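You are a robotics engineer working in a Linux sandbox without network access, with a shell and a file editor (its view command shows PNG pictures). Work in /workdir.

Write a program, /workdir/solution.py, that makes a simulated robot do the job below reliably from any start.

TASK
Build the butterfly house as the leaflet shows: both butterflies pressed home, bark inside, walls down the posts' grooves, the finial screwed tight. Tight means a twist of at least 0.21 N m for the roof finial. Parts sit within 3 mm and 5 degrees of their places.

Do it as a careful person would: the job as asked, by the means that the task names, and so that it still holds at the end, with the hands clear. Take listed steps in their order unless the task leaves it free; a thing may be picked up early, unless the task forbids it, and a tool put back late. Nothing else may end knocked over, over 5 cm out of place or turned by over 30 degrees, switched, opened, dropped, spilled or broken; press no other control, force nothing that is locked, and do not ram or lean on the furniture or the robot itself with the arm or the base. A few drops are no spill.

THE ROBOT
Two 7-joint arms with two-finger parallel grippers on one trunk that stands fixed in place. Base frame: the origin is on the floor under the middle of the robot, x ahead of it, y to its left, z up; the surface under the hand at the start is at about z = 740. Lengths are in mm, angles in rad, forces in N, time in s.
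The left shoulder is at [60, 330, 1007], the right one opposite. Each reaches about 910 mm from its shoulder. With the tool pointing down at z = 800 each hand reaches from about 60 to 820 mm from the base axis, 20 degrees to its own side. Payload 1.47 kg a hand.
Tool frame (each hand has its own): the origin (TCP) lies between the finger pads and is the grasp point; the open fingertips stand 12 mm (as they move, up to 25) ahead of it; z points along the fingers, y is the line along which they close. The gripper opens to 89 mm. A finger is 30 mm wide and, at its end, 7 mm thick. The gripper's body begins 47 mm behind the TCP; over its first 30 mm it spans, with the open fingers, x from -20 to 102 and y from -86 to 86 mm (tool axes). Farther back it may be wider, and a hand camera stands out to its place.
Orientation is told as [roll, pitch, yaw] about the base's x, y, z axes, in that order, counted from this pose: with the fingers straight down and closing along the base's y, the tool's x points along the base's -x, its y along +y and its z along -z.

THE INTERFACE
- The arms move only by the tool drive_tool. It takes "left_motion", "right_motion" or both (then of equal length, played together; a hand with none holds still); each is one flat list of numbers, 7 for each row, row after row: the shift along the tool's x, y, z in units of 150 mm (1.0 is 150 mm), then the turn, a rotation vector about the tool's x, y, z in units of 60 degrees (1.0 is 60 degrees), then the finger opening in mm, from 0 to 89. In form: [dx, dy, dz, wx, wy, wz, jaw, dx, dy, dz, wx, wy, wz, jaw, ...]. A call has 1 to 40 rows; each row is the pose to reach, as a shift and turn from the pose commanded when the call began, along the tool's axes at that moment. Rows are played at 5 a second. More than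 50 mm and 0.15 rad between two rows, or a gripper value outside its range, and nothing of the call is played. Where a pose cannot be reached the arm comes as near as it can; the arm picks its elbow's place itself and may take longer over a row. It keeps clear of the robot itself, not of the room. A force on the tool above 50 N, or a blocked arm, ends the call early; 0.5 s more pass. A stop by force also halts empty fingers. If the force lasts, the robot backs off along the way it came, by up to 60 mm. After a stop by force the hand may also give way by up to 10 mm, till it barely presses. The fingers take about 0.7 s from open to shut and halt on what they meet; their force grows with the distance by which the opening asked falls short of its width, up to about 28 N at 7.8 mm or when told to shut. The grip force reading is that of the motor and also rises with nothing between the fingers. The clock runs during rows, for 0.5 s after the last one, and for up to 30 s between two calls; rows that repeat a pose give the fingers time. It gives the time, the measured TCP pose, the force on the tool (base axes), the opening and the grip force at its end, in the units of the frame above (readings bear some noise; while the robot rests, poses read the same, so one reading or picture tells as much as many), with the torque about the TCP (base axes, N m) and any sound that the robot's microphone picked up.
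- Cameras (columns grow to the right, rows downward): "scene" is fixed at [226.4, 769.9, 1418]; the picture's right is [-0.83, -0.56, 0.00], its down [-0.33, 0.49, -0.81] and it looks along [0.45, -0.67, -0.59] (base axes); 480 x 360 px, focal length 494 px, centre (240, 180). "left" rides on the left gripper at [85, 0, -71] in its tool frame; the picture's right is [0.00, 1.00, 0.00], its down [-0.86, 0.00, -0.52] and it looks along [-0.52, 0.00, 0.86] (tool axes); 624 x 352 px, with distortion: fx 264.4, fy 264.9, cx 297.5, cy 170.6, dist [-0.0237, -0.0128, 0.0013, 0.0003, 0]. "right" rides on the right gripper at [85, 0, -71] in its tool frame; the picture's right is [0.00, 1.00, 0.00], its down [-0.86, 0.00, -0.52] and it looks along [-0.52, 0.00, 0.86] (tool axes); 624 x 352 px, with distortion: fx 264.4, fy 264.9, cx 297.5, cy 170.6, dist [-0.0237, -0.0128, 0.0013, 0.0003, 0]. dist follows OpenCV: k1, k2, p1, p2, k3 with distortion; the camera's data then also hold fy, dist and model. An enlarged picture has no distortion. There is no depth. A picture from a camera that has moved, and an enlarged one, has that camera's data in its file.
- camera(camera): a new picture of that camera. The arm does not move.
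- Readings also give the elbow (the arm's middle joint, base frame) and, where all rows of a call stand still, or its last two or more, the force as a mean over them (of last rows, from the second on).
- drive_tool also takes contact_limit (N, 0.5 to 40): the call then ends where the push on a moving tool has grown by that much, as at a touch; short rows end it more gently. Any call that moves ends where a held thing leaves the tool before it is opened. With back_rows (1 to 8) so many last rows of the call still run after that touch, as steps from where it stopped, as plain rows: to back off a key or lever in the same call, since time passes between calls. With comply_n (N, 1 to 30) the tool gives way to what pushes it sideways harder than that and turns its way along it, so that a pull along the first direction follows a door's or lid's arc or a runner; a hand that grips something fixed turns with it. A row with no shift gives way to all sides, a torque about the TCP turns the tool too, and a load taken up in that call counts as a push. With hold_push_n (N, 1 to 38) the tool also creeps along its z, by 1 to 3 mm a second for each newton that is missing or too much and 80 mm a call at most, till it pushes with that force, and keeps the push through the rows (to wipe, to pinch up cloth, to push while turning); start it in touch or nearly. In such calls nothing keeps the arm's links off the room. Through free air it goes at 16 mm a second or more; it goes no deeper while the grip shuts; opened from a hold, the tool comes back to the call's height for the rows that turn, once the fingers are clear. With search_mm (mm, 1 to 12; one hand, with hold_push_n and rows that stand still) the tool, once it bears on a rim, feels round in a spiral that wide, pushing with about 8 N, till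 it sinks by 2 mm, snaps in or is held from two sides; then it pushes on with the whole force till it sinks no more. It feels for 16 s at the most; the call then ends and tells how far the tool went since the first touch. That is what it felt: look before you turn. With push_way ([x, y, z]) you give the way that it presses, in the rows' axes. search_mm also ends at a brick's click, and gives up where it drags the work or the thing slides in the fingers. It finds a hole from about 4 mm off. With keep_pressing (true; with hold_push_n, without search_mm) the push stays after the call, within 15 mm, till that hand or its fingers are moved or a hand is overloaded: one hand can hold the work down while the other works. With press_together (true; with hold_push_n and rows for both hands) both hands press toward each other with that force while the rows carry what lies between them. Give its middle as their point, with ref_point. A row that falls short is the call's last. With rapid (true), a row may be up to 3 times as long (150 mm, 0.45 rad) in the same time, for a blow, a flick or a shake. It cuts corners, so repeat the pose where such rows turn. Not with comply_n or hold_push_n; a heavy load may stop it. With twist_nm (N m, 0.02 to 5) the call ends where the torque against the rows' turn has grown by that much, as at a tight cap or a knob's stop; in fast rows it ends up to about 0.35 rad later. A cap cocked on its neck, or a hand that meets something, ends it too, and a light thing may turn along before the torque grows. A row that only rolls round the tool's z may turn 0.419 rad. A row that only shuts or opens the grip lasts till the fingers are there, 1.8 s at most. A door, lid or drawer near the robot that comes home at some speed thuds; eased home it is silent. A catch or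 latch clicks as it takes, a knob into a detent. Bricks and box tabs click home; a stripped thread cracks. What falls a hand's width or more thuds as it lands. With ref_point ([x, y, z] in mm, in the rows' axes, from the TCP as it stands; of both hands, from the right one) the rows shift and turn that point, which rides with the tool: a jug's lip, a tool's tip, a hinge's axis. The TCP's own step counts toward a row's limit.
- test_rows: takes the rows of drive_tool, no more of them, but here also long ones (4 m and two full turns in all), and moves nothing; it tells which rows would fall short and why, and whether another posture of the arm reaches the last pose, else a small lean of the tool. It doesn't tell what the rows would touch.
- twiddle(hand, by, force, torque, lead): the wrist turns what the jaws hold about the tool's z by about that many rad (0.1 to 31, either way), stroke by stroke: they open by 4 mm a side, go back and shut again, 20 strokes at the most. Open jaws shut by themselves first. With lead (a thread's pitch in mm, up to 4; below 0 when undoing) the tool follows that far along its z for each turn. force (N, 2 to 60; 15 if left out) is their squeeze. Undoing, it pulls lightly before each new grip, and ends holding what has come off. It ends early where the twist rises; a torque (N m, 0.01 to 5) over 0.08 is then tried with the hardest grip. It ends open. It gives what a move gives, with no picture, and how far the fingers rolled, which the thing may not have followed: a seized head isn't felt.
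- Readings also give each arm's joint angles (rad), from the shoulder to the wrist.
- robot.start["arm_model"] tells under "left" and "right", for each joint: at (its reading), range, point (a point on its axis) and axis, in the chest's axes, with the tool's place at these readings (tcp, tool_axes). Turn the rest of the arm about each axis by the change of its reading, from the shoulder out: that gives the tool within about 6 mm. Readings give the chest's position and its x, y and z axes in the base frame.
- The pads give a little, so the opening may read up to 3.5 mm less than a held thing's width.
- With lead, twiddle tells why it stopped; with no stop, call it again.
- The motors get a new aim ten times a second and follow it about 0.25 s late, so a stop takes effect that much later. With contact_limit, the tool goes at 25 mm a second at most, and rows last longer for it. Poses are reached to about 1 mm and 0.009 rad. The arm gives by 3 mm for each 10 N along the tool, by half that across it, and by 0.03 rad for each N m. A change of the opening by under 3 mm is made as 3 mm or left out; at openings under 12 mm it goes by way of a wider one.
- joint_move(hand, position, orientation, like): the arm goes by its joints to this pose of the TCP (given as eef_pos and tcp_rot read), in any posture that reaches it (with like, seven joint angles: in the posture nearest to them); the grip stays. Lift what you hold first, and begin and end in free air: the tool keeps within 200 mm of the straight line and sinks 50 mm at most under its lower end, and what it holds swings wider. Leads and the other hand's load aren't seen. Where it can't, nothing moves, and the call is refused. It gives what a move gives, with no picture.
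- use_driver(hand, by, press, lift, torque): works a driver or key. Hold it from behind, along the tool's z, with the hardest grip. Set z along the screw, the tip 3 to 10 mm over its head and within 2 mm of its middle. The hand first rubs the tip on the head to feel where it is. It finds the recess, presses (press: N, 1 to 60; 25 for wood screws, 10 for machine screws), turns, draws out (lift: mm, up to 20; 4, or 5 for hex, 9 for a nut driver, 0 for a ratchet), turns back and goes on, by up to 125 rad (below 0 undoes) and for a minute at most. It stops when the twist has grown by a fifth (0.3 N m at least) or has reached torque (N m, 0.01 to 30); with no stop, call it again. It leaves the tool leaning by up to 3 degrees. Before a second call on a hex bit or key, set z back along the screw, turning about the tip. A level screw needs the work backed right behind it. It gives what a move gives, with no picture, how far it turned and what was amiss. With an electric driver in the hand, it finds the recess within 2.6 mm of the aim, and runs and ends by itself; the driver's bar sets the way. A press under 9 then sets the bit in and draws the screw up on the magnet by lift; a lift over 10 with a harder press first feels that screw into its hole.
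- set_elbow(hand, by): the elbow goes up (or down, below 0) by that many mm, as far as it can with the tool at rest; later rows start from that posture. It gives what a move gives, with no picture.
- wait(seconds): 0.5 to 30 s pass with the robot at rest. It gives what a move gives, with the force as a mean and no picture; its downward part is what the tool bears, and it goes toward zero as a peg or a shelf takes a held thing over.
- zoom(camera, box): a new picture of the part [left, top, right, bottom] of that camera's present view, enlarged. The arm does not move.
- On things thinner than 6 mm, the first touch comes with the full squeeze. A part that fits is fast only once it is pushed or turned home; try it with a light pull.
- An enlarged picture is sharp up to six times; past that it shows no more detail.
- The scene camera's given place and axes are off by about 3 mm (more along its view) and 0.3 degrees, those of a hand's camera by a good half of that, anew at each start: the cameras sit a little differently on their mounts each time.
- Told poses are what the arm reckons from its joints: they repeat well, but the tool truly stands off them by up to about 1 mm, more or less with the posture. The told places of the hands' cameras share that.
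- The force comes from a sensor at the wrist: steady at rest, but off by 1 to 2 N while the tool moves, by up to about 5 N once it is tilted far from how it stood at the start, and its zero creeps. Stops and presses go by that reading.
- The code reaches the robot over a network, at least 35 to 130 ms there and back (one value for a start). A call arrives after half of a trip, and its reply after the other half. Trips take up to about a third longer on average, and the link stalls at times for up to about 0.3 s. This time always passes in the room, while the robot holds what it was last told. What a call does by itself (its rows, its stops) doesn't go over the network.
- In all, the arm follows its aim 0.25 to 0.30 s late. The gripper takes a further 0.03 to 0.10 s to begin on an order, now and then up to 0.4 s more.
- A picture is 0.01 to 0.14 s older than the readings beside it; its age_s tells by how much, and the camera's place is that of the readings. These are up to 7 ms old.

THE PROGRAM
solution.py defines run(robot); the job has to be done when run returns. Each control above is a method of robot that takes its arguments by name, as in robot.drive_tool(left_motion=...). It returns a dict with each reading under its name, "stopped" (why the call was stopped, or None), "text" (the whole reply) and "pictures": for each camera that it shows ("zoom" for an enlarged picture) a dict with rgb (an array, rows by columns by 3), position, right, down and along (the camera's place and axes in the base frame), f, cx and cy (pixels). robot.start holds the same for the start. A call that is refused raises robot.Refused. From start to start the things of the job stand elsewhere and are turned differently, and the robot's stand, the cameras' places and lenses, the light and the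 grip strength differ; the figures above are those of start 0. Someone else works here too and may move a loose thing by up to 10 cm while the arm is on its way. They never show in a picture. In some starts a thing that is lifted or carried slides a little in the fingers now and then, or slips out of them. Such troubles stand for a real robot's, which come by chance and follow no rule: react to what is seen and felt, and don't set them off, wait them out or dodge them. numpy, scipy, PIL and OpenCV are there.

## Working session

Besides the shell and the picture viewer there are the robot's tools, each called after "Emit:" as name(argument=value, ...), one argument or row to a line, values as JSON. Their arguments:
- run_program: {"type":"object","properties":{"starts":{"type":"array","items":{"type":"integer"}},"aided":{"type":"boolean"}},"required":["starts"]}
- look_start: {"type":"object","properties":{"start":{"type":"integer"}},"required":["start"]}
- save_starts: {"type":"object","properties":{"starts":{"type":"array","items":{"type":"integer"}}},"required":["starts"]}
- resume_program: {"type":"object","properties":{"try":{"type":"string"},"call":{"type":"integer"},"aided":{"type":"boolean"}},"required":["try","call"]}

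Start 0 reads:
t: 0.0
left_eef_pos: [466.7, 261.4, 1001.6]
left_tcp_rot: [-0.002, -0.002, 0.002]
left_ft_force: [0.0, 0.0, 0.0]
left_moment: [0.0, 0.0, 0.0]
left_finger_gap: 88.8
left_finger_force: 0.2
left_joint angles: [1.487, -0.572, -1.094, 2.14, -0.518, 1.323, -2.536]
left_elbow: [95.2, 472.0, 1265.9]
right_eef_pos: [427.2, -178.6, 1052.7]
right_tcp_rot: [0.0, -0.001, 0.0]
right_ft_force: [0.0, 0.0, 0.0]
right_moment: [0.0, 0.0, 0.0]
right_finger_gap: 88.8
right_finger_force: 0.0
right_joint angles: [1.457, -0.476, -0.859, 2.068, -0.361, 1.407, -2.424]
right_elbow: [88.1, -437.9, 1282.9]
chest position: [0.1, 0.1, 1007.0]
chest axes: [[1.0, -0.0002, 0.0], [0.0002, 1.0, 0.0], [0.0, 0.0, 1.0]]
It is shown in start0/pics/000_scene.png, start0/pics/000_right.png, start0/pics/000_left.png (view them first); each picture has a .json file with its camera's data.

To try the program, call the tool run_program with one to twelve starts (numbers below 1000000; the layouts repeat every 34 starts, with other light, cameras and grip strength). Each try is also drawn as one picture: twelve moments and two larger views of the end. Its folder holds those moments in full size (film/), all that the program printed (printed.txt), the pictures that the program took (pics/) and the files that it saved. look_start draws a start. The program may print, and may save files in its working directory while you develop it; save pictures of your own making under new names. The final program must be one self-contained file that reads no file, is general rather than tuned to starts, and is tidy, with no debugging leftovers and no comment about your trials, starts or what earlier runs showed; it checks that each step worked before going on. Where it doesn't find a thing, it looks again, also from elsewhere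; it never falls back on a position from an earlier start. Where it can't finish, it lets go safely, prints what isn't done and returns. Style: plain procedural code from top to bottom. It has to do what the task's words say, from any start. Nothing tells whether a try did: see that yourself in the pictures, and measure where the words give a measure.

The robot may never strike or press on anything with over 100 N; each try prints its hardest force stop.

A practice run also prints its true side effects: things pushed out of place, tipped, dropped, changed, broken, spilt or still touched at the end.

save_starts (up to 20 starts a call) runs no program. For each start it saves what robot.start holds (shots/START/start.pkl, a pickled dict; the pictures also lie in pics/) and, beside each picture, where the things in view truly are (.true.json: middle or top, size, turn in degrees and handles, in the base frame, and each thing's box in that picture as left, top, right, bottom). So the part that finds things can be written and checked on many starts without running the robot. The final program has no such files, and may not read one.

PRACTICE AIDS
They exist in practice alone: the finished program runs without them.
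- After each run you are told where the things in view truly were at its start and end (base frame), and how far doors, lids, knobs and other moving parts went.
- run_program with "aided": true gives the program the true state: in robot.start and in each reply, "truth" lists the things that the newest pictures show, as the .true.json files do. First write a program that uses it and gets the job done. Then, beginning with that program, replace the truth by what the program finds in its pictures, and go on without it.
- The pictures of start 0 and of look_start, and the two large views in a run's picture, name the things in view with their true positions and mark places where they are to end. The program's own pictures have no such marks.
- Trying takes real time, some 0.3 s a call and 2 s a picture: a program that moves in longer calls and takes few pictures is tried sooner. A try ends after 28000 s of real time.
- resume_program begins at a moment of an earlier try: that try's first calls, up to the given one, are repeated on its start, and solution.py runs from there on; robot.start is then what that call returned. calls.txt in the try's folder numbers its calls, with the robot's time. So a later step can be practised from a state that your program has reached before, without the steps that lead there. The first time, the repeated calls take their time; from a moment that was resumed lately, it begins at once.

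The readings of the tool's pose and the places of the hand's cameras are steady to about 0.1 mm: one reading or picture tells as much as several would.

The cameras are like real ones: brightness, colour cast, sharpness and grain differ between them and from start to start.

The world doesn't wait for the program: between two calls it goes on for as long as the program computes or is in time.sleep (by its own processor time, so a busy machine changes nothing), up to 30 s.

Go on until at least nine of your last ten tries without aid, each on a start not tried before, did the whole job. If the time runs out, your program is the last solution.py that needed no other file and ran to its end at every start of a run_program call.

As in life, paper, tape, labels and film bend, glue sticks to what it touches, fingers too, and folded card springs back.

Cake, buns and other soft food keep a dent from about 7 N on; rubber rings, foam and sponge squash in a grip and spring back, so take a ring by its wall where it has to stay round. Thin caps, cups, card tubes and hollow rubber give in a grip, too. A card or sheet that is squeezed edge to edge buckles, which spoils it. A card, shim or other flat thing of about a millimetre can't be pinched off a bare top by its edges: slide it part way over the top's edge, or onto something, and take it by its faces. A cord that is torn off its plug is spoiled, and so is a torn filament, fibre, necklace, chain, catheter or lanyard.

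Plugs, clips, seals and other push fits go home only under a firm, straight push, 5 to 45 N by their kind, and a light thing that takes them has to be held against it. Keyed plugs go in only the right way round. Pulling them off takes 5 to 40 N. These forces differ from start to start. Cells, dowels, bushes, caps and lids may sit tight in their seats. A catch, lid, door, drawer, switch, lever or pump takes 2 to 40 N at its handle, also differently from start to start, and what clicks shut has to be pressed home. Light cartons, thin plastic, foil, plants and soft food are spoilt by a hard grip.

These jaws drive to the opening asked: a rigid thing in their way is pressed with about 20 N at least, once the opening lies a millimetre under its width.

```bash
cd /workdir; ls -laR . | head -50; cat start0/pics/*.json; nproc; free -g; python3 -V
```

```text
.:
total 16
drwxr-xr-x  4 agent agent 4096 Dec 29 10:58 .
drwxr-xr-x 22 root  root  4096 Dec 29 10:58 ..
drwxr-xr-x  2 agent agent 4096 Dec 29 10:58 pics
drwxr-xr-x  3 agent agent 4096 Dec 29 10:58 start0

./pics:
total 8
drwxr-xr-x 2 agent agent 4096 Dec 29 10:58 .
drwxr-xr-x 4 agent agent 4096 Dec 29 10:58 ..

./start0:
total 12
drwxr-xr-x 3 agent agent 4096 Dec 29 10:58 .
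drwxr-xr-x 4 agent agent 4096 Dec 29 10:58 ..
drwxr-xr-x 2 agent agent 4096 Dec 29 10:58 pics

./start0/pics:
total 904
drwxr-xr-x 2 agent agent   4096 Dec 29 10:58 .
drwxr-xr-x 3 agent agent   4096 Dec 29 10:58 ..
-rw-r--r-- 1 agent agent    272 Jan  1  1970 000_left.json
-rw-r--r-- 1 agent agent 321581 Jan  1  1970 000_left.png
-rw-r--r-- 1 agent agent    275 Jan  1  1970 000_right.json
-rw-r--r-- 1 agent agent 303952 Jan  1  1970 000_right.png
-rw-r--r-- 1 agent agent    197 Jan  1  1970 000_scene.json
-rw-r--r-- 1 agent agent 271257 Jan  1  1970 000_scene.png
{"position": [381.4, 261.5, 1071.9], "right": [-0.0008, 1.0, -0.0034], "down": [0.8548, 0.0024, 0.519], "along": [0.519, -0.0025, -0.8548], "f": 264.4, "cx": 297.5, "cy": 170.6, "fy": 264.9, "dist": [-0.0237, -0.0128, 0.0013, 0.0003, 0], "model": "radial", "age_s": 0.078}{"position": [341.6, -177.6, 1123.4], "right": [-0.0001, 1.0, -0.0009], "down": [0.8542, 0.0006, 0.5199], "along": [0.5199, -0.0008, -0.8542], "f": 264.4, "cx": 297.5, "cy": 170.6, "fy": 264.9, "dist": [-0.0237, -0.0128, 0.0013, 0.0003, 0], "model": "radial", "age_s": 0.088}{"position": [226.4, 769.9, 1418.0], "right": [-0.8282, -0.5604, 0.0], "down": [-0.3324, 0.4913, -0.8051], "along": [0.4512, -0.6668, -0.5932], "f": 494.5, "cx": 240.0, "cy": 180.0, "age_s": 0.104}2
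               total        used        free      shared  buff/cache   available
Mem:               3           0           3           0           0           3
Swap:              0           0           0
Python 3.13.15
```

View /workdir/start0/pics/000_scene.png

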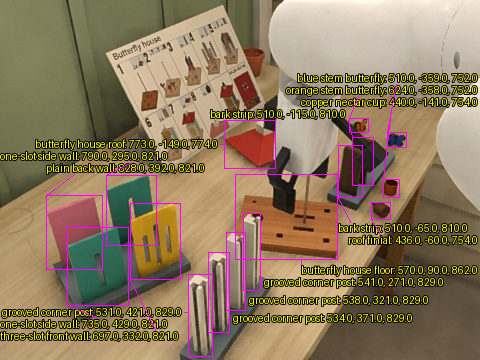

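View /workdir/start0/pics/000_right.png

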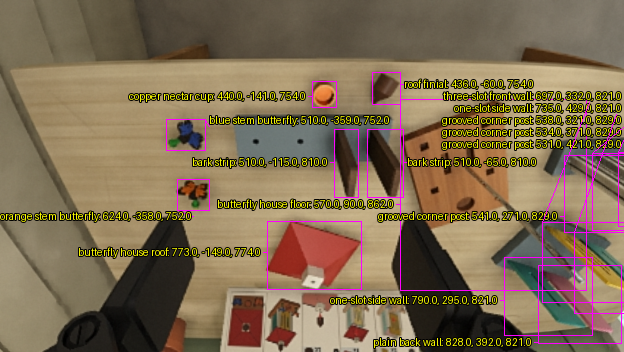

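View /workdir/start0/pics/000_left.png

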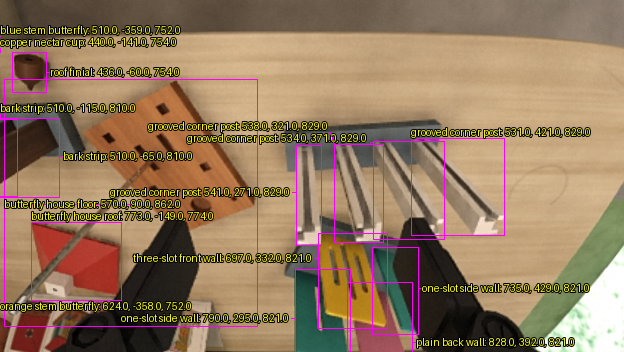

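Emit:
save_starts(
  starts=[0,1,2,3,4,5,6,7,8,9,10,11,12,13,14,15,16,17,18,19],
)

```text
shots/0: start.pkl, pics/000_scene.true.json, pics/000_right.true.json, pics/000_left.true.json
shots/1: start.pkl, pics/000_scene.true.json, pics/000_right.true.json, pics/000_left.true.json
shots/2: start.pkl, pics/000_scene.true.json, pics/000_right.true.json, pics/000_left.true.json
shots/3: start.pkl, pics/000_scene.true.json, pics/000_right.true.json, pics/000_left.true.json
shots/4: start.pkl, pics/000_scene.true.json, pics/000_right.true.json, pics/000_left.true.json
shots/5: start.pkl, pics/000_scene.true.json, pics/000_right.true.json, pics/000_left.true.json
shots/6: start.pkl, pics/000_scene.true.json, pics/000_right.true.json, pics/000_left.true.json
shots/7: start.pkl, pics/000_scene.true.json, pics/000_right.true.json, pics/000_left.true.json
shots/8: start.pkl, pics/000_scene.true.json, pics/000_right.true.json, pics/000_left.true.json
shots/9: start.pkl, pics/000_scene.true.json, pics/000_right.true.json, pics/000_left.true.json
shots/10: start.pkl, pics/000_scene.true.json, pics/000_right.true.json, pics/000_left.true.json
shots/11: start.pkl, pics/000_scene.true.json, pics/000_right.true.json, pics/000_left.true.json
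shots/12: start.pkl, pics/000_scene.true.json, pics/000_right.true.json, pics/000_left.true.json
shots/13: start.pkl, pics/000_scene.true.json, pics/000_right.true.json, pics/000_left.true.json
shots/14: start.pkl, pics/000_scene.true.json, pics/000_right.true.json, pics/000_left.true.json
shots/15: start.pkl, pics/000_scene.true.json, pics/000_right.true.json, pics/000_left.true.json
shots/16: start.pkl, pics/000_scene.true.json, pics/000_right.true.json, pics/000_left.true.json
shots/17: start.pkl, pics/000_scene.true.json, pics/000_right.true.json, pics/000_left.true.json
shots/18: start.pkl, pics/000_scene.true.json, pics/000_right.true.json, pics/000_left.true.json
shots/19: start.pkl, pics/000_scene.true.json, pics/000_right.true.json, pics/000_left.true.json
```

Emit:
look_start(
  start=1,
)

```text
t: 0.0
left_eef_pos: [475.9, 243.8, 999.2]
left_tcp_rot: [0.0, 0.0, 0.002]
left_ft_force: [0.0, 0.0, 0.0]
left_moment: [0.0, 0.0, 0.0]
left_finger_gap: 88.8
left_finger_force: 0.1
left_joint angles: [1.559, -0.515, -1.148, 2.107, -0.487, 1.297, -2.532]
left_elbow: [107.0, 455.9, 1272.9]
right_eef_pos: [431.8, -166.5, 1055.8]
right_tcp_rot: [0.0, -0.002, 0.0]
right_ft_force: [0.0, 0.0, 0.0]
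right_moment: [0.0, 0.0, 0.0]
right_finger_gap: 88.8
right_finger_force: 0.1
right_joint angles: [1.48, -0.429, -0.876, 2.033, -0.332, 1.403, -2.431]
right_elbow: [92.2, -425.1, 1287.0]
chest position: [0.1, -0.0, 1007.1]
chest axes: [[1.0, -0.0002, 0.0], [0.0002, 1.0, 0.0], [0.0, 0.0, 1.0]]
pictures: runs/002_start1/pics/000_scene.png, runs/002_start1/pics/000_right.png, runs/002_start1/pics/000_left.png
```

```bash
cd /workdir; ls -R shots/0 runs; cat shots/0/pics/000_scene.true.json; echo; python3 -c "
import pickle
s=pickle.load(open('shots/0/start.pkl','rb'))
for k,v in s.items():
    if k=='pictures':
        for c,p in v.items(): print(c,{a:(b if a!='rgb' else b.shape) for a,b in p.items()})
    else: print(k,repr(v))
"; pip list 2>/dev/null
```

```text
runs:
002_start1

runs/002_start1:
pics

runs/002_start1/pics:
000_left.json
000_left.png
000_right.json
000_right.png
000_scene.json
000_scene.png

shots/0:
pics
start.pkl

shots/0/pics:
000_left.json
000_left.png
000_left.true.json
000_right.json
000_right.png
000_right.true.json
000_scene.json
000_scene.png
000_scene.true.json
{"time_s": 0.0, "things": [{"name": "butterfly house floor", "centre": [570.0, 90.0, 862.0], "size": [144.0, 198.0, 244.0], "yaw": 115.0, "tilt": 0, "foot_top_z": [740.0, 984.0], "box": [235, 174, 337, 259]}, {"name": "grooved corner post", "centre": [531.0, 421.0, 829.0], "size": [20.0, 20.0, 161.0], "yaw": 94.0, "tilt": 0, "foot_top_z": [749.0, 910.0], "box": [188, 274, 212, 356]}, {"name": "grooved corner post", "centre": [534.0, 371.0, 829.0], "size": [20.0, 20.0, 161.0], "yaw": 94.0, "tilt": 0, "foot_top_z": [749.0, 910.0], "box": [208, 252, 229, 332]}, {"name": "grooved corner post", "centre": [538.0, 321.0, 829.0], "size": [20.0, 20.0, 161.0], "yaw": -176.0, "tilt": 0, "foot_top_z":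 [749.0, 910.0], "box": [226, 232, 245, 310]}, {"name": "grooved corner post", "centre": [541.0, 271.0, 829.0], "size": [20.0, 20.0, 161.0], "yaw": -176.0, "tilt": 0, "foot_top_z": [749.0, 910.0], "box": [243, 213, 260, 290]}, {"name": "plain back wall", "centre": [828.0, 392.0, 821.0], "size": [80.0, 6.0, 149.0], "yaw": -112.0, "tilt": 2, "foot_top_z": [746.0, 895.0], "box": [46, 195, 102, 269]}, {"name": "one-slot side wall", "centre": [735.0, 429.0, 821.0], "size": [80.0, 6.0, 149.0], "yaw": -112.0, "tilt": 2, "foot_top_z": [746.0, 895.0], "box": [67, 227, 128, 305]}, {"name": "one-slot side wall", "centre": [790.0, 295.0, 821.0], "size": [80.0, 6.0, 149.0], "yaw": -112.0, "tilt": 2, "foot_top_z": [746.0, 895.0], "box": [106, 175, 156, 245]}, {"name": "three-slot front wall", "centre": [697.0, 332.0, 821.0], "size": [80.0, 6.0, 149.0], "yaw": -112.0, "tilt": 2, "foot_top_z": [746.0, 895.0], "box": [130, 203, 180, 279]}, {"name": "bark strip", "centre": [510.0, -65.0, 810.0], "size": [10.0, 40.0, 125.0], "yaw": -90.0, "tilt": 0, "foot_top_z": [748.0, 873.0], "box": [338, 145, 362, 197]}, {"name": "bark strip", "centre": [510.0, -115.0, 810.0], "size": [10.0, 40.0, 125.0], "yaw": -90.0, "tilt": 0, "foot_top_z": [748.0, 873.0], "box": [352, 137, 373, 185]}, {"name": "butterfly house roof", "centre": [773.0, -149.0, 774.0], "size": [148.0, 148.0, 69.0], "yaw": -22.0, "tilt": 0, "foot_top_z": [740.0, 809.0], "box": [224, 120, 275, 168]}, {"name": "copper nectar cup", "centre": [440.0, -141.0, 754.0], "size": [30.0, 30.0, 28.0], "yaw": 152.0, "tilt": 0, "foot_top_z": [740.0, 768.0], "box": [383, 179, 399, 197]}, {"name": "roof finial", "centre": [436.0, -60.0, 754.0], "size": [29.0, 29.0, 40.0], "yaw": -103.0, "tilt": 92, "foot_top_z": [737.0, 771.0], "box": [371, 202, 390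, 219]}, {"name": "orange stem butterfly", "centre": [624.0, -358.0, 752.0], "size": [48.0, 34.0, 59.0], "yaw": -104.0, "tilt": 80, "foot_top_z": [730.0, 774.0], "box": [349, 118, 368, 132]}, {"name": "blue stem butterfly", "centre": [510.0, -359.0, 752.0], "size": [48.0, 34.0, 59.0], "yaw": -152.0, "tilt": 80, "foot_top_z": [730.0, 774.0], "box": [387, 132, 406, 147]}]}
stopped None
text 't: 0.0\nleft_eef_pos: [466.7, 261.4, 1001.6]\nleft_tcp_rot: [-0.002, -0.002, 0.002]\nleft_ft_force: [0.0, 0.0, 0.0]\nleft_moment: [0.0, 0.0, 0.0]\nleft_finger_gap: 88.8\nleft_finger_force: 0.2\nleft_joint angles: [1.487, -0.572, -1.094, 2.14, -0.518, 1.323, -2.536]\nleft_elbow: [95.2, 472.0, 1265.9]\nright_eef_pos: [427.2, -178.6, 1052.7]\nright_tcp_rot: [0.0, -0.001, 0.0]\nright_ft_force: [0.0, 0.0, 0.0]\nright_moment: [0.0, 0.0, 0.0]\nright_finger_gap: 88.8\nright_finger_force: 0.0\nright_joint angles: [1.457, -0.476, -0.859, 2.068, -0.361, 1.407, -2.424]\nright_elbow: [88.1, -437.9, 1282.9]\nchest position: [0.1, 0.1, 1007.0]\nchest axes: [[1.0, -0.0002, 0.0], [0.0002, 1.0, 0.0], [0.0, 0.0, 1.0]]'
t 0.0
left_eef_pos [466.7, 261.4, 1001.6]
left_tcp_rot [-0.002, -0.002, 0.002]
left_ft_force [0.0, 0.0, 0.0]
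left_moment [0.0, 0.0, 0.0]
left_finger_gap 88.8
left_finger_force 0.2
left_joint angles [1.487, -0.572, -1.094, 2.14, -0.518, 1.323, -2.536]
left_elbow [95.2, 472.0, 1265.9]
right_eef_pos [427.2, -178.6, 1052.7]
right_tcp_rot [0.0, -0.001, 0.0]
right_ft_force [0.0, 0.0, 0.0]
right_moment [0.0, 0.0, 0.0]
right_finger_gap 88.8
right_finger_force 0.0
right_joint angles [1.457, -0.476, -0.859, 2.068, -0.361, 1.407, -2.424]
right_elbow [88.1, -437.9, 1282.9]
chest position [0.1, 0.1, 1007.0]
chest axes [[1.0, -0.0002, 0.0], [0.0002, 1.0, 0.0], [0.0, 0.0, 1.0]]
scene {'position': array([ 226.4,  769.9, 1418. ]), 'right': array([-0.8282, -0.5604,  0.    ]), 'down': array([-0.3324,  0.4913, -0.8051]), 'along': array([ 0.4512, -0.6668, -0.5932]), 'f': 494.5, 'cx': 240.0, 'cy': 180.0, 'age_s': 0.104, 'rgb': (360, 480, 3)}
right {'position': array([ 341.6, -177.6, 1123.4]), 'right': array([-1.e-04,  1.e+00, -9.e-04]), 'down': array([8.542e-01, 6.000e-04, 5.199e-01]), 'along': array([ 5.199e-01, -8.000e-04, -8.542e-01]), 'f': 264.4, 'cx': 297.5, 'cy': 170.6, 'fy': 264.9, 'dist': array([-0.0237, -0.0128,  0.0013,  0.0003,  0.    ]), 'model': 'radial', 'age_s': 0.088, 'rgb': (352, 624, 3)}
left {'position': array([ 381.4,  261.5, 1071.9]), 'right': array([-8.0e-04,  1.0e+00, -3.4e-03]), 'down': array([0.8548, 0.0024, 0.519 ]), 'along': array([ 0.519 , -0.0025, -0.8548]), 'f': 264.4, 'cx': 297.5, 'cy': 170.6, 'fy': 264.9, 'dist': array([-0.0237, -0.0128,  0.0013,  0.0003,  0.    ]), 'model': 'radial', 'age_s': 0.078, 'rgb': (352, 624, 3)}
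arm_model {'left': {'at': [1.4872, -0.57212, -1.09397, 2.13908, -0.51836, 1.32279, -2.53544], 'range': [[-3.05433, 3.05433], [-2.02458, 2.05949], [-3.05433, 3.05433], [-0.05236, 3.15905], [-3.05433, 3.05433], [-1.65806, 3.10669], [-3.05433, 3.05433]], 'point': [[60.0, 330.0, 0.0], [60.0, 330.0, 0.0], [46.7, 488.1, 246.3], [94.9, 471.8, 259.4], [403.5, 305.1, 241.4], [403.5, 305.1, 241.4], [466.1, 261.7, 144.6]], 'axis': [[0.0, 0.0, -1.0], [0.9965, 0.0836, 0.0], [0.0452, -0.5395, -0.8408], [0.3949, 0.7827, -0.481], [-0.7977, 0.5519, 0.2431], [0.5688, 0.8224, -0.0005], [-0.0018, 0.0018, 1.0]], 'slides': [False, False, False, False, False, False, False], 'tcp': [466.4, 261.4, -5.2], 'tool_axes': [[-1.0, -0.0011, -0.0018], [-0.0011, 1.0, -0.0019], [0.0018, -0.0018, -1.0]]}, 'right': {'at': [1.45683, -0.47595, -0.8594, 2.06839, -0.36076, 1.40656, -2.42513], 'range': [[-3.05433, 3.05433], [-2.02458, 2.05949], [-3.05433, 3.05433], [-0.05236, 3.15905], [-3.05433, 3.05433], [-1.65806, 3.10669], [-3.05433, 3.05433]], 'point': [[60.0, -330.0, 0.0], [60.0, -330.0, 0.0], [44.7, -463.4, 260.4], [87.7, -437.6, 276.1], [369.3, -228.5, 292.5], [369.3, -228.5, 292.5], [426.8, -178.5, 195.6]], 'axis': [[0.0, 0.0, 1.0], [-0.9935, 0.1137, 0.0], [-0.0521, -0.4552, 0.8889], [-0.5721, 0.7431, 0.347], [0.7441, 0.6483, -0.1614], [-0.657, 0.7539, -0.0013], [0.0025, 0.0004, -1.0]], 'slides': [False, False, False, False, False, False, False], 'tcp': [427.2, -178.4, 45.8], 'tool_axes': [[-1.0, -0.0004, -0.0025], [-0.0004, 1.0, 0.0004], [0.0025, 0.0004, -1.0]]}}
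```

View /workdir/runs/002_start1/pics/000_scene.png

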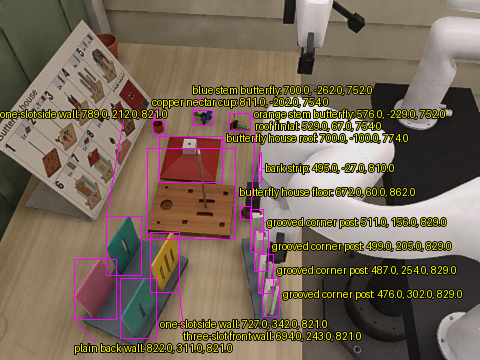

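```bash
cd /workdir; mkdir -p tmp; cat > mont.py <<'E'
import sys,cv2,numpy as np
def mont(files,cols,out,scale=1.0,labels=None):
    ims=[cv2.imread(f) if isinstance(f,str) else f for f in files]
    h=max(i.shape[0] for i in ims);w=max(i.shape[1] for i in ims)
    rows=(len(ims)+cols-1)//cols
    M=np.zeros((rows*h,cols*w,3),np.uint8)
    for k,i in enumerate(ims):
        i=i.copy()
        if labels: cv2.putText(i,str(labels[k]),(4,16),0,0.55,(0,255,255),2)
        M[k//cols*h:k//cols*h+i.shape[0],k%cols*w:k%cols*w+i.shape[1]]=i
    if scale!=1: M=cv2.resize(M,None,fx=scale,fy=scale,interpolation=cv2.INTER_AREA if scale<1 else cv2.INTER_CUBIC)
    cv2.imwrite(out,M)
if __name__=='__main__':
    mont(sys.argv[4:],int(sys.argv[2]),sys.argv[1],float(sys.argv[3]),[f.split('/')[-1][:-4] for f in sys.argv[4:]])
E
python3 -c "
from mont import *
mont([f'shots/{i}/pics/000_scene.png' for i in range(12)],4,'tmp/a.png',1,list(range(12)))
"
```

```text
(no output)
```

Emit:
save_starts(
  starts=[20,21,22,23,24,25,26,27,28,29,30,31,32,33],
)

```text
shots/20: start.pkl, pics/000_scene.true.json, pics/000_right.true.json, pics/000_left.true.json
shots/21: start.pkl, pics/000_scene.true.json, pics/000_right.true.json, pics/000_left.true.json
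shots/22: start.pkl, pics/000_scene.true.json, pics/000_right.true.json, pics/000_left.true.json
shots/23: start.pkl, pics/000_scene.true.json, pics/000_right.true.json, pics/000_left.true.json
shots/24: start.pkl, pics/000_scene.true.json, pics/000_right.true.json, pics/000_left.true.json
shots/25: start.pkl, pics/000_scene.true.json, pics/000_right.true.json, pics/000_left.true.json
shots/26: start.pkl, pics/000_scene.true.json, pics/000_right.true.json, pics/000_left.true.json
shots/27: start.pkl, pics/000_scene.true.json, pics/000_right.true.json, pics/000_left.true.json
shots/28: start.pkl, pics/000_scene.true.json, pics/000_right.true.json, pics/000_left.true.json
shots/29: start.pkl, pics/000_scene.true.json, pics/000_right.true.json, pics/000_left.true.json
shots/30: start.pkl, pics/000_scene.true.json, pics/000_right.true.json, pics/000_left.true.json
shots/31: start.pkl, pics/000_scene.true.json, pics/000_right.true.json, pics/000_left.true.json
shots/32: start.pkl, pics/000_scene.true.json, pics/000_right.true.json, pics/000_left.true.json
shots/33: start.pkl, pics/000_scene.true.json, pics/000_right.true.json, pics/000_left.true.json
```

View /workdir/tmp/a.png

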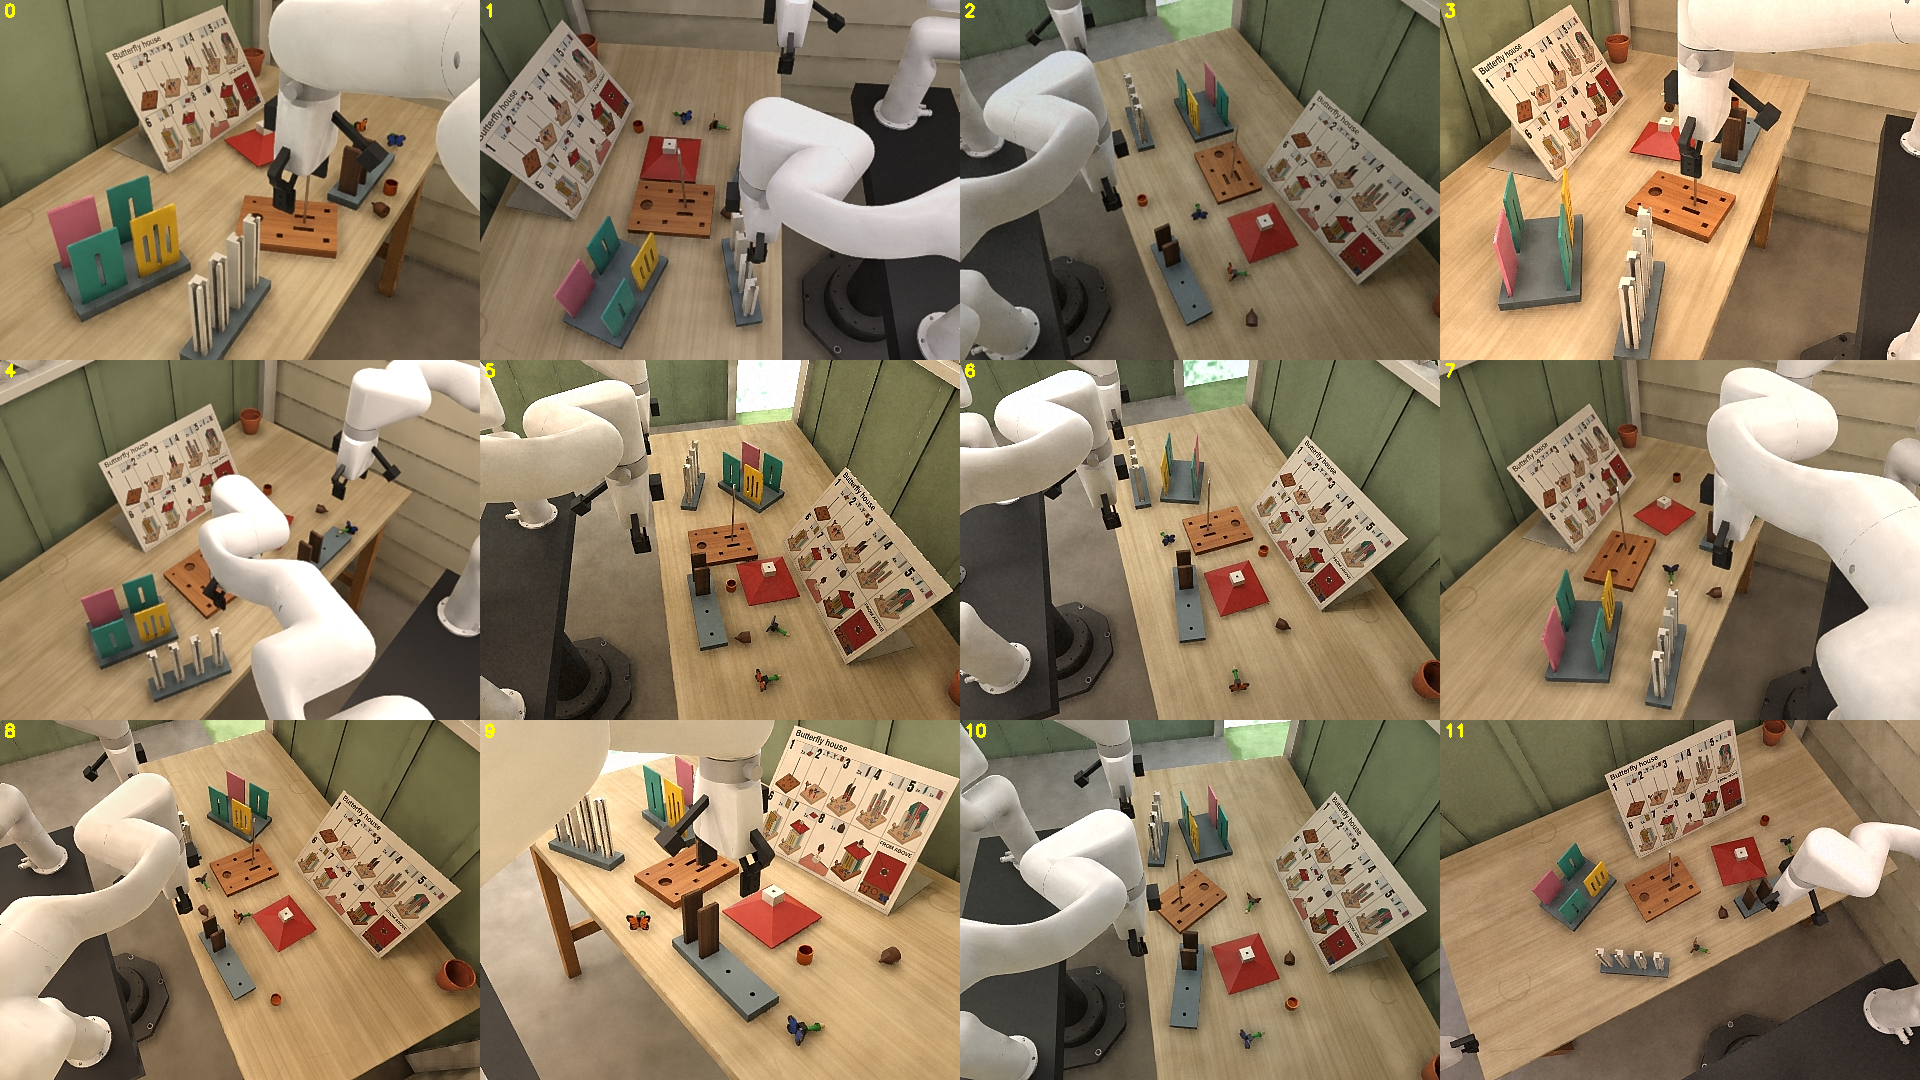

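```bash
cd /workdir; cat > truths.py <<'E'
import json,glob
def truth(s):
    T={}
    for c in ['scene','left','right']:
        for t in json.load(open(f'/workdir/shots/{s}/pics/000_{c}.true.json'))['things']:
            T[(t['name'],tuple(t['centre']))]=t
    return list(T.values())
if __name__=='__main__':
  names=['floor','roof','finial','cup','orange','blue','bark']
  for s in range(34):
    T=truth(s)
    o=f'{s:2d} '
    for n in names:
        for t in T:
            if (n in t['name'] and not (n=='roof' and 'finial' in t['name'])): o+=f"{n[:3]}({t['centre'][0]:.0f},{t['centre'][1]:.0f},{t['yaw']:.0f}{'' if t['tilt']==0 else ',t%d'%t['tilt']}) "
    print(o)
  for s in range(34):
    T=truth(s)
    o=f'{s:2d} '
    for n in ['post','back','side','front']:
        for t in T:
            if (n in t['name']): o+=f"{n[:1]}({t['centre'][0]:.0f},{t['centre'][1]:.0f},{t['yaw']:.0f}{'' if t['tilt']==0 else ',t%d'%t['tilt']}) "
    print(o)
E
python3 truths.py
cat > solution.py <<'E'
def run(robot):
    for b in [(290,0,480,200),(300,10,390,110),(360,20,450,120),(400,30,480,130),(285,70,375,160),(340,90,430,190),(390,110,470,200),(150,120,270,220),(230,150,350,240),(290,270,360,340),(380,210,440,270),(110,170,170,230)]:
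        r=robot.zoom(camera='scene',box=list(b))
        print(r['text'], r['pictures']['zoom']['rgb'].shape)
E
```

```text
 0 flo(570,90,115) roo(773,-149,-22) fin(436,-60,-103,t92) cup(440,-141,152) ora(624,-358,-104,t80) blu(510,-359,-152,t80) bar(510,-65,-90) bar(510,-115,-90) 
 1 flo(672,60,90) roo(700,-100,-90) fin(529,67,64,t92) cup(811,-202,-87) ora(576,-229,80,t80) blu(700,-262,-123,t80) bar(495,-27,-102) bar(485,-76,-102) 
 2 flo(738,-106,177) roo(734,-333,-93) fin(596,-526,-16,t92) cup(462,-105,-57) ora(620,-417,-110,t80) blu(600,-197,-16,t80) bar(470,-274,-87) bar(473,-324,-87) 
 3 flo(561,122,84) roo(687,-94,-175) fin(747,-262,-157,t92) cup(580,-337,9) ora(607,-232,-31,t80) blu(783,-342,-50,t80) bar(510,-65,-90) bar(510,-115,-90) 
 4 flo(665,47,83) roo(671,-236,21) fin(574,-413,122,t92) cup(770,-371,-3) ora(445,-79,144,t80) blu(465,-379,-12,t106) bar(476,-167,-91) bar(475,-217,-91) 
 5 flo(652,61,-90) roo(750,-100,-90) fin(634,-263,95,t92) cup(643,-103,83) ora(672,-375,-84,t80) blu(734,-261,-132,t80) bar(560,-65,-90) bar(560,-115,-90) 
 6 flo(722,-81,90) roo(700,-300,-90) fin(779,-454,-124,t92) cup(829,-212,143) ora(607,-537,-10,t80) blu(550,-54,16,t80) bar(571,-213,-101) bar(561,-262,-101) 
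 7 flo(733,97,-173) roo(706,-139,162) fin(445,112,-47,t92) cup(751,-341,8) ora(435,-233,155,t80) blu(574,100,25,t80) bar(510,-65,-90) bar(510,-115,-90) 
 8 flo(670,-1,-88) roo(700,-239,7) fin(485,-103,-158,t92) cup(563,-444,59) ora(597,-167,-90,t80) blu(526,-2,-172,t80) bar(474,-189,-85) bar(479,-239,-85) 
 9 flo(631,36,-83) roo(690,-191,93) fin(772,-421,95,t92) cup(654,-324,40) ora(467,-36,-39,t80) blu(542,-445,-106,t80) bar(510,-165,-90) bar(510,-215,-90) 
10 flo(560,51,122) roo(677,-186,-84) fin(805,-197,-10,t92) cup(765,-324,-153) ora(743,-6,141,t80) blu(648,-382,-81,t80) bar(535,-130,-106) bar(521,-179,-106) 
11 flo(688,72,-177) roo(661,-192,77) fin(533,-59,-94,t92) cup(749,-344,78) ora(458,56,134,t80) blu(629,-367,80,t80) bar(518,-135,-89) bar(518,-185,-89) 
12 flo(573,-45,-92) roo(685,-243,-102) fin(716,-401,9,t92) cup(663,-363,-180) ora(587,-470,1,t80) blu(431,-403,153,t80) bar(510,-215,-90) bar(510,-265,-90) 
13 flo(563,63,91) roo(720,-147,-169) fin(569,-260,-80,t92) cup(704,-285,-26) ora(798,-277,-21,t80) blu(580,-66,6,t80) bar(463,-119,-87) bar(466,-169,-87) 
14 flo(664,7,160) roo(703,-237,-89) fin(448,-281,-125,t92) cup(823,-161,75) ora(517,-15,-159,t80) blu(671,-386,-97,t80) bar(557,-165,-92) bar(555,-214,-92) 
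15 flo(542,20,-178) roo(655,-182,-98) fin(813,-154,54,t92) cup(671,-418,81) ora(531,-132,-85,t80) blu(665,-343,151,t80) bar(516,-213,-97) bar(510,-262,-97) 
16 flo(558,62,101) roo(776,-145,105) fin(640,-83,-179,t92) cup(731,-359,152) ora(613,-191,73,t80) blu(453,-261,-113,t80) bar(529,-146,-88) bar(531,-196,-88) 
17 flo(697,123,61) roo(676,-131,84) fin(629,-271,79,t92) cup(770,-314,9) ora(499,38,-147,t80) blu(642,-336,63,t80) bar(514,-77,-84) bar(520,-126,-84) 
18 flo(616,124,85) roo(712,-72,-84) fin(586,-21,-107,t92) cup(760,-187,-172) ora(640,-353,-152,t80) blu(623,-210,-54,t80) bar(464,-81,-79) bar(473,-130,-79) 
19 flo(692,168,95) roo(702,-79,-151) fin(605,-222,83,t92) cup(770,-280,-54) ora(518,215,4,t80) blu(589,-306,13,t80) bar(496,26,-89) bar(497,-24,-89) 
20 flo(652,50,-90) roo(659,-135,-84) fin(751,-272,-173,t92) cup(439,-233,179) ora(683,-320,-2,t80) blu(633,-314,-76,t80) bar(509,-137,-88) bar(511,-187,-88) 
21 flo(677,98,-106) roo(660,-108,77) fin(499,74,82,t92) cup(537,-325,-174) ora(711,-285,-170,t80) blu(599,-310,25,t80) bar(510,-65,-90) bar(510,-115,-90) 
22 flo(711,-39,-162) roo(723,-326,-137) fin(573,-414,-159,t92) cup(436,-258,-81) ora(494,-449,-31,t80) blu(474,-118,160,t80) bar(510,-165,-90) bar(510,-215,-90) 
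23 flo(660,148,80) roo(715,-92,3) fin(591,-69,-26,t92) cup(687,-322,-76) ora(610,-260,-85,t80) blu(783,-219,-56,t80) bar(510,-13,-93) bar(507,-63,-93) 
24 flo(633,74,-90) roo(696,-93,-89) fin(775,-202,60,t92) cup(642,-238,-6) ora(491,-340,-61,t80) blu(556,-338,107,t80) bar(539,-47,-87) bar(541,-97,-87) 
25 flo(608,91,-90) roo(645,-98,-95) fin(715,-355,136,t92) cup(632,-246,175) ora(433,-114,2,t80) blu(544,-365,56,t80) bar(510,-115,-90) bar(510,-165,-90) 
26 flo(683,62,89) roo(732,-218,95) fin(595,-61,148,t92) cup(662,-101,-100) ora(455,-426,120,t80) blu(458,-2,-6,t80) bar(510,-115,-90) bar(510,-165,-90) 
27 flo(661,-46,69) roo(661,-261,-91) fin(687,-407,-104,t92) cup(458,-403,80) ora(546,-431,57,t80) blu(530,-341,160,t103) bar(475,-153,-87) bar(478,-203,-87) 
28 flo(657,0,-90) roo(664,-187,174) fin(795,-205,-31,t92) cup(845,-28,-14) ora(499,-83,28,t80) blu(491,19,-32,t80) bar(459,-185,-91) bar(458,-235,-91) 
29 flo(599,17,-80) roo(686,-186,-88) fin(597,-406,33,t92) cup(826,-221,-177) ora(682,-309,-22,t80) blu(538,-482,-92,t80) bar(513,-162,-98) bar(506,-212,-98) 
30 flo(692,6,-85) roo(737,-224,155) fin(809,-438,173,t92) cup(729,-444,-63) ora(522,75,-108,t80) blu(567,-455,-122,t80) bar(544,-148,-97) bar(538,-198,-97) 
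31 flo(646,15,-101) roo(665,-197,28) fin(833,-409,-149,t92) cup(700,-430,33) ora(479,-75,157,t80) blu(454,-345,-128,t80) bar(512,-166,-89) bar(512,-216,-89) 
32 flo(685,63,-89) roo(704,-116,-4) fin(585,-234,136,t92) cup(478,-330,-51) ora(788,-316,-69,t80) blu(678,-273,-30,t80) bar(511,-57,-91) bar(510,-107,-91) 
33 flo(692,130,-117) roo(680,-81,-178) fin(805,-224,77,t92) cup(683,-193,-172) ora(465,119,-33,t80) blu(731,-292,-32,t80) bar(525,-110,-93) bar(522,-160,-93) 
 0 p(531,421,94) p(534,371,94) p(538,321,-176) p(541,271,-176) b(828,392,-112,t2) s(735,429,-112,t2) s(790,295,-112,t2) f(697,332,-112,t2) 
 1 p(476,302,104) p(487,254,104) p(499,205,-166) p(511,156,-166) b(822,311,-108,t2) s(727,342,-108,t2) s(789,212,-108,t2) f(694,243,-108,t2) 
 2 p(556,257,85) p(551,207,85) p(547,157,175) p(542,107,175) b(819,198,-92,t2) s(719,202,-92,t2) s(815,94,-92,t2) f(715,98,-92,t2) 
 3 p(505,471,106) p(518,423,106) p(532,374,-164) p(545,326,-164) b(761,433,-60,t2) s(675,383,-60,t2) s(814,343,-60,t2) f(727,293,-60,t2) 
 4 p(523,347,64) p(501,302,64) p(479,257,154) p(457,212,154) b(762,317,-114,t2) s(670,358,-114,t2) s(720,222,-114,t2) f(628,262,-114,t2) 
 5 p(632,418,70) p(615,371,70) p(598,324,160) p(582,277,160) b(830,379,-58,t2) s(745,326,-58,t2) s(885,291,-58,t2) f(800,238,-58,t2) 
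 6 p(527,272,85) p(523,222,85) p(519,172,175) p(515,122,175) b(746,206,-113,t2) s(654,245,-113,t2) s(704,110,-113,t2) f(613,150,-113,t2) 
 7 p(457,412,104) p(469,363,104) p(481,314,-166) p(493,266,-166) b(703,425,-69,t2) s(609,388,-69,t2) s(740,328,-69,t2) f(647,292,-69,t2) 
 8 p(519,282,93) p(522,232,93) p(524,182,-177) p(527,132,-177) b(774,292,-62,t2) s(686,246,-62,t2) s(822,200,-62,t2) f(734,154,-62,t2) 
 9 p(457,340,113) p(476,293,113) p(495,247,-157) p(514,201,-157) b(812,304,-90,t2) s(712,305,-90,t2) s(811,200,-90,t2) f(711,201,-90,t2) 
10 p(514,381,77) p(503,332,77) p(492,283,167) p(480,235,167) b(703,369,-84,t2) s(603,357,-84,t2) s(714,265,-84,t2) f(615,254,-84,t2) 
11 p(544,318,59) p(518,275,59) p(492,232,149) p(466,190,149) b(815,383,-63,t2) s(726,338,-63,t2) s(862,291,-63,t2) f(773,245,-63,t2) 
12 p(496,244,97) p(502,195,97) p(508,145,-173) p(514,95,-173) b(702,245,-75,t2) s(605,220,-75,t2) s(728,145,-75,t2) f(632,120,-75,t2) 
13 p(514,339,98) p(520,290,98) p(527,240,-172) p(534,191,-172) b(716,351,-66,t2) s(624,311,-66,t2) s(757,255,-66,t2) f(666,215,-66,t2) 
14 p(457,331,116) p(478,286,116) p(500,241,-154) p(522,196,-154) b(808,303,-103,t2) s(710,325,-103,t2) s(785,202,-103,t2) f(687,224,-103,t2) 
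15 p(490,361,112) p(509,315,112) p(527,268,-158) p(546,222,-158) b(788,225,-75,t2) s(691,199,-75,t2) s(815,124,-75,t2) f(718,98,-75,t2) 
16 p(513,351,91) p(514,301,91) p(515,251,-179) p(515,201,-179) b(811,360,-101,t2) s(713,378,-101,t2) s(792,258,-101,t2) f(694,276,-101,t2) 
17 p(476,300,88) p(474,250,88) p(472,200,178) p(471,150,178) b(833,410,-93,t2) s(733,415,-93,t2) s(828,306,-93,t2) f(728,311,-93,t2) 
18 p(488,396,124) p(516,354,124) p(543,312,-146) p(571,271,-146) b(768,424,-73,t2) s(672,395,-73,t2) s(799,325,-73,t2) f(703,296,-73,t2) 
19 p(495,426,106) p(509,378,106) p(522,330,-164) p(536,281,-164) b(721,433,-85,t2) s(622,425,-85,t2) s(730,330,-85,t2) f(630,321,-85,t2) 
20 p(481,340,122) p(508,298,122) p(535,256,-148) p(561,213,-148) b(792,337,-93,t2) s(692,343,-93,t2) s(787,234,-93,t2) f(687,239,-93,t2) 
21 p(495,388,103) p(506,339,103) p(517,291,-167) p(528,242,-167) b(784,369,-104,t2) s(686,393,-104,t2) s(759,268,-104,t2) f(662,292,-104,t2) 
22 p(604,350,99) p(611,301,99) p(619,251,-171) p(626,202,-171) b(818,318,-70,t2) s(725,283,-70,t2) s(855,220,-70,t2) f(761,186,-70,t2) 
23 p(475,395,80) p(467,346,80) p(458,297,170) p(450,248,170) b(783,424,-88,t2) s(683,420,-88,t2) s(787,320,-88,t2) f(687,316,-88,t2) 
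24 p(598,414,76) p(586,365,76) p(574,317,166) p(562,268,166) b(780,388,-63,t2) s(692,342,-63,t2) s(828,295,-63,t2) f(740,249,-63,t2) 
25 p(569,422,66) p(548,377,66) p(528,331,156) p(507,285,156) b(812,360,-85,t2) s(713,351,-85,t2) s(822,257,-85,t2) f(722,247,-85,t2) 
26 p(558,436,99) p(565,386,99) p(573,337,-171) p(580,287,-171) b(783,321,-103,t2) s(685,343,-103,t2) s(760,220,-103,t2) f(662,242,-103,t2) 
27 p(525,310,114) p(545,264,114) p(566,218,-156) p(586,172,-156) b(850,245,-98,t2) s(751,259,-98,t2) s(835,142,-98,t2) f(736,156,-98,t2) 
28 p(474,333,82) p(467,283,82) p(460,234,172) p(454,184,172) b(706,291,-76,t2) s(609,267,-76,t2) s(732,191,-76,t2) f(635,166,-76,t2) 
29 p(490,347,81) p(482,297,81) p(474,248,171) p(467,199,171) b(692,346,-70,t2) s(599,311,-70,t2) s(729,249,-70,t2) f(635,214,-70,t2) 
30 p(475,341,94) p(478,291,94) p(482,242,-176) p(486,192,-176) b(750,306,-62,t2) s(662,259,-62,t2) s(799,214,-62,t2) f(711,167,-62,t2) 
31 p(569,318,73) p(555,270,73) p(540,222,163) p(526,174,163) b(793,296,-115,t2) s(702,339,-115,t2) s(749,202,-115,t2) f(658,245,-115,t2) 
32 p(513,276,67) p(494,230,67) p(475,184,157) p(456,137,157) b(750,323,-111,t2) s(656,358,-111,t2) s(713,226,-111,t2) f(620,261,-111,t2) 
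33 p(473,395,104) p(485,347,104) p(497,298,-166) p(509,250,-166) b(740,443,-70,t2) s(646,410,-70,t2) s(775,345,-70,t2) f(681,312,-70,t2) 
```

Emit:
run_program(
  starts=[9],
  aided=true,
)

```text
start 9: the program ran to its end; ended at 1 s after 12 calls; force stops 0; side effects: none; picture: runs/004_start9/film.png
truly, at the start (base frame, mm): butterfly house floor middle [631.0, 36.0, 862.0], turned -83.0 degrees; grooved corner post middle [457.0, 340.0, 829.0], turned 113.0 degrees; grooved corner post middle [476.0, 293.0, 829.0], turned 113.0 degrees; grooved corner post middle [495.0, 247.0, 829.0], turned -157.0 degrees; grooved corner post middle [514.0, 201.0, 829.0], turned -157.0 degrees; plain back wall middle [812.0, 304.0, 821.0], turned -90.0 degrees; one-slot side wall middle [712.0, 305.0, 821.0], turned -90.0 degrees; one-slot side wall middle [811.0, 200.0, 821.0], turned -90.0 degrees; three-slot front wall middle [711.0, 201.0, 821.0], turned -90.0 degrees; bark strip middle [510.0, -165.0, 810.0], turned -90.0 degrees; bark strip middle [510.0, -215.0, 810.0], turned -90.0 degrees; butterfly house roof middle [690.0, -191.0, 774.0], turned 93.0 degrees; copper nectar cup middle [654.0, -324.0, 754.0], turned 40.0 degrees; roof finial middle [772.0, -421.0, 754.0], turned 95.0 degrees; orange stem butterfly middle [467.0, -36.0, 752.0], turned -39.0 degrees; blue stem butterfly middle [542.0, -445.0, 752.0], turned -106.0 degrees
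truly, at the end (base frame, mm): butterfly house floor middle [631.0, 36.0, 862.0], turned -83.0 degrees; grooved corner post middle [457.0, 340.0, 829.0], turned 113.0 degrees; grooved corner post middle [476.0, 293.0, 829.0], turned 113.0 degrees; grooved corner post middle [495.0, 247.0, 829.0], turned -157.0 degrees; grooved corner post middle [514.0, 201.0, 829.0], turned -157.0 degrees; plain back wall middle [812.0, 304.0, 821.0], turned -90.0 degrees; one-slot side wall middle [712.0, 305.0, 821.0], turned -90.0 degrees; one-slot side wall middle [811.0, 200.0, 821.0], turned -90.0 degrees; three-slot front wall middle [711.0, 201.0, 821.0], turned -90.0 degrees; bark strip middle [510.0, -165.0, 810.0], turned -90.0 degrees; bark strip middle [510.0, -215.0, 810.0], turned -90.0 degrees; butterfly house roof middle [690.0, -191.0, 774.0], turned 93.0 degrees; copper nectar cup middle [654.0, -324.0, 754.0], turned 40.0 degrees; roof finial middle [772.0, -421.0, 754.0], turned 95.0 degrees; orange stem butterfly middle [467.0, -36.0, 752.0], turned -39.0 degrees; blue stem butterfly middle [542.0, -445.0, 752.0], turned -106.0 degrees
1.80 times; it has an f, cx and cy of its own (360, 480, 3)
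3.60 times; it has an f, cx and cy of its own (360, 480, 3)
3.60 times; it has an f, cx and cy of its own (360, 480, 3)
3.60 times; it has an f, cx and cy of its own (360, 480, 3)
4.00 times; it has an f, cx and cy of its own (360, 480, 3)
3.60 times; it has an f, cx and cy of its own (360, 480, 3)
4.00 times; it has an f, cx and cy of its own (360, 480, 3)
3.60 times; it has an f, cx and cy of its own (360, 480, 3)
4.00 times; it has an f, cx and cy of its own (360, 480, 3)
5.14 times; it has an f, cx and cy of its own (360, 480, 3)
6.00 times; it has an f, cx and cy of its own (360, 480, 3)
6.00 times; it has an f, cx and cy of its own (360, 480, 3)
```

```bash
cd /workdir; ls runs/004_start9 runs/004_start9/*; python3 mont.py tmp/a.png 3 1.3 runs/004_start9/pics/00[2-7]*zoom*.png; python3 mont.py tmp/b.png 3 1.3 runs/004_start9/pics/00[189]*zoom*.png runs/004_start9/pics/01*zoom*.png; cat runs/004_start9/calls.txt
```

```text
runs/004_start9/calls.txt
runs/004_start9/film.png
runs/004_start9/printed.txt
runs/004_start9/solution.py

runs/004_start9:
calls.txt
film
film.png
pics
printed.txt
solution.py

runs/004_start9/film:
00_0s.png
01_0s.png
02_0s.png
03_0s.png
04_0s.png
05_0s.png
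06_1s.png
07_1s.png
08_1s.png
09_1s.png
10_1s.png
11_1s.png

runs/004_start9/pics:
000_left.json
000_left.png
000_right.json
000_right.png
000_scene.json
000_scene.png
001_zoom.json
001_zoom.png
002_zoom.json
002_zoom.png
003_zoom.json
003_zoom.png
004_zoom.json
004_zoom.png
005_zoom.json
005_zoom.png
006_zoom.json
006_zoom.png
007_zoom.json
007_zoom.png
008_zoom.json
008_zoom.png
009_zoom.json
009_zoom.png
010_zoom.json
010_zoom.png
011_zoom.json
011_zoom.png
012_zoom.json
012_zoom.png
1 0.1 s zoom
2 0.3 s zoom
3 0.4 s zoom
4 0.5 s zoom
5 0.6 s zoom
6 0.7 s zoom
7 0.8 s zoom
8 0.8 s zoom
9 0.9 s zoom
10 1.0 s zoom
11 1.1 s zoom
12 1.2 s zoom
```

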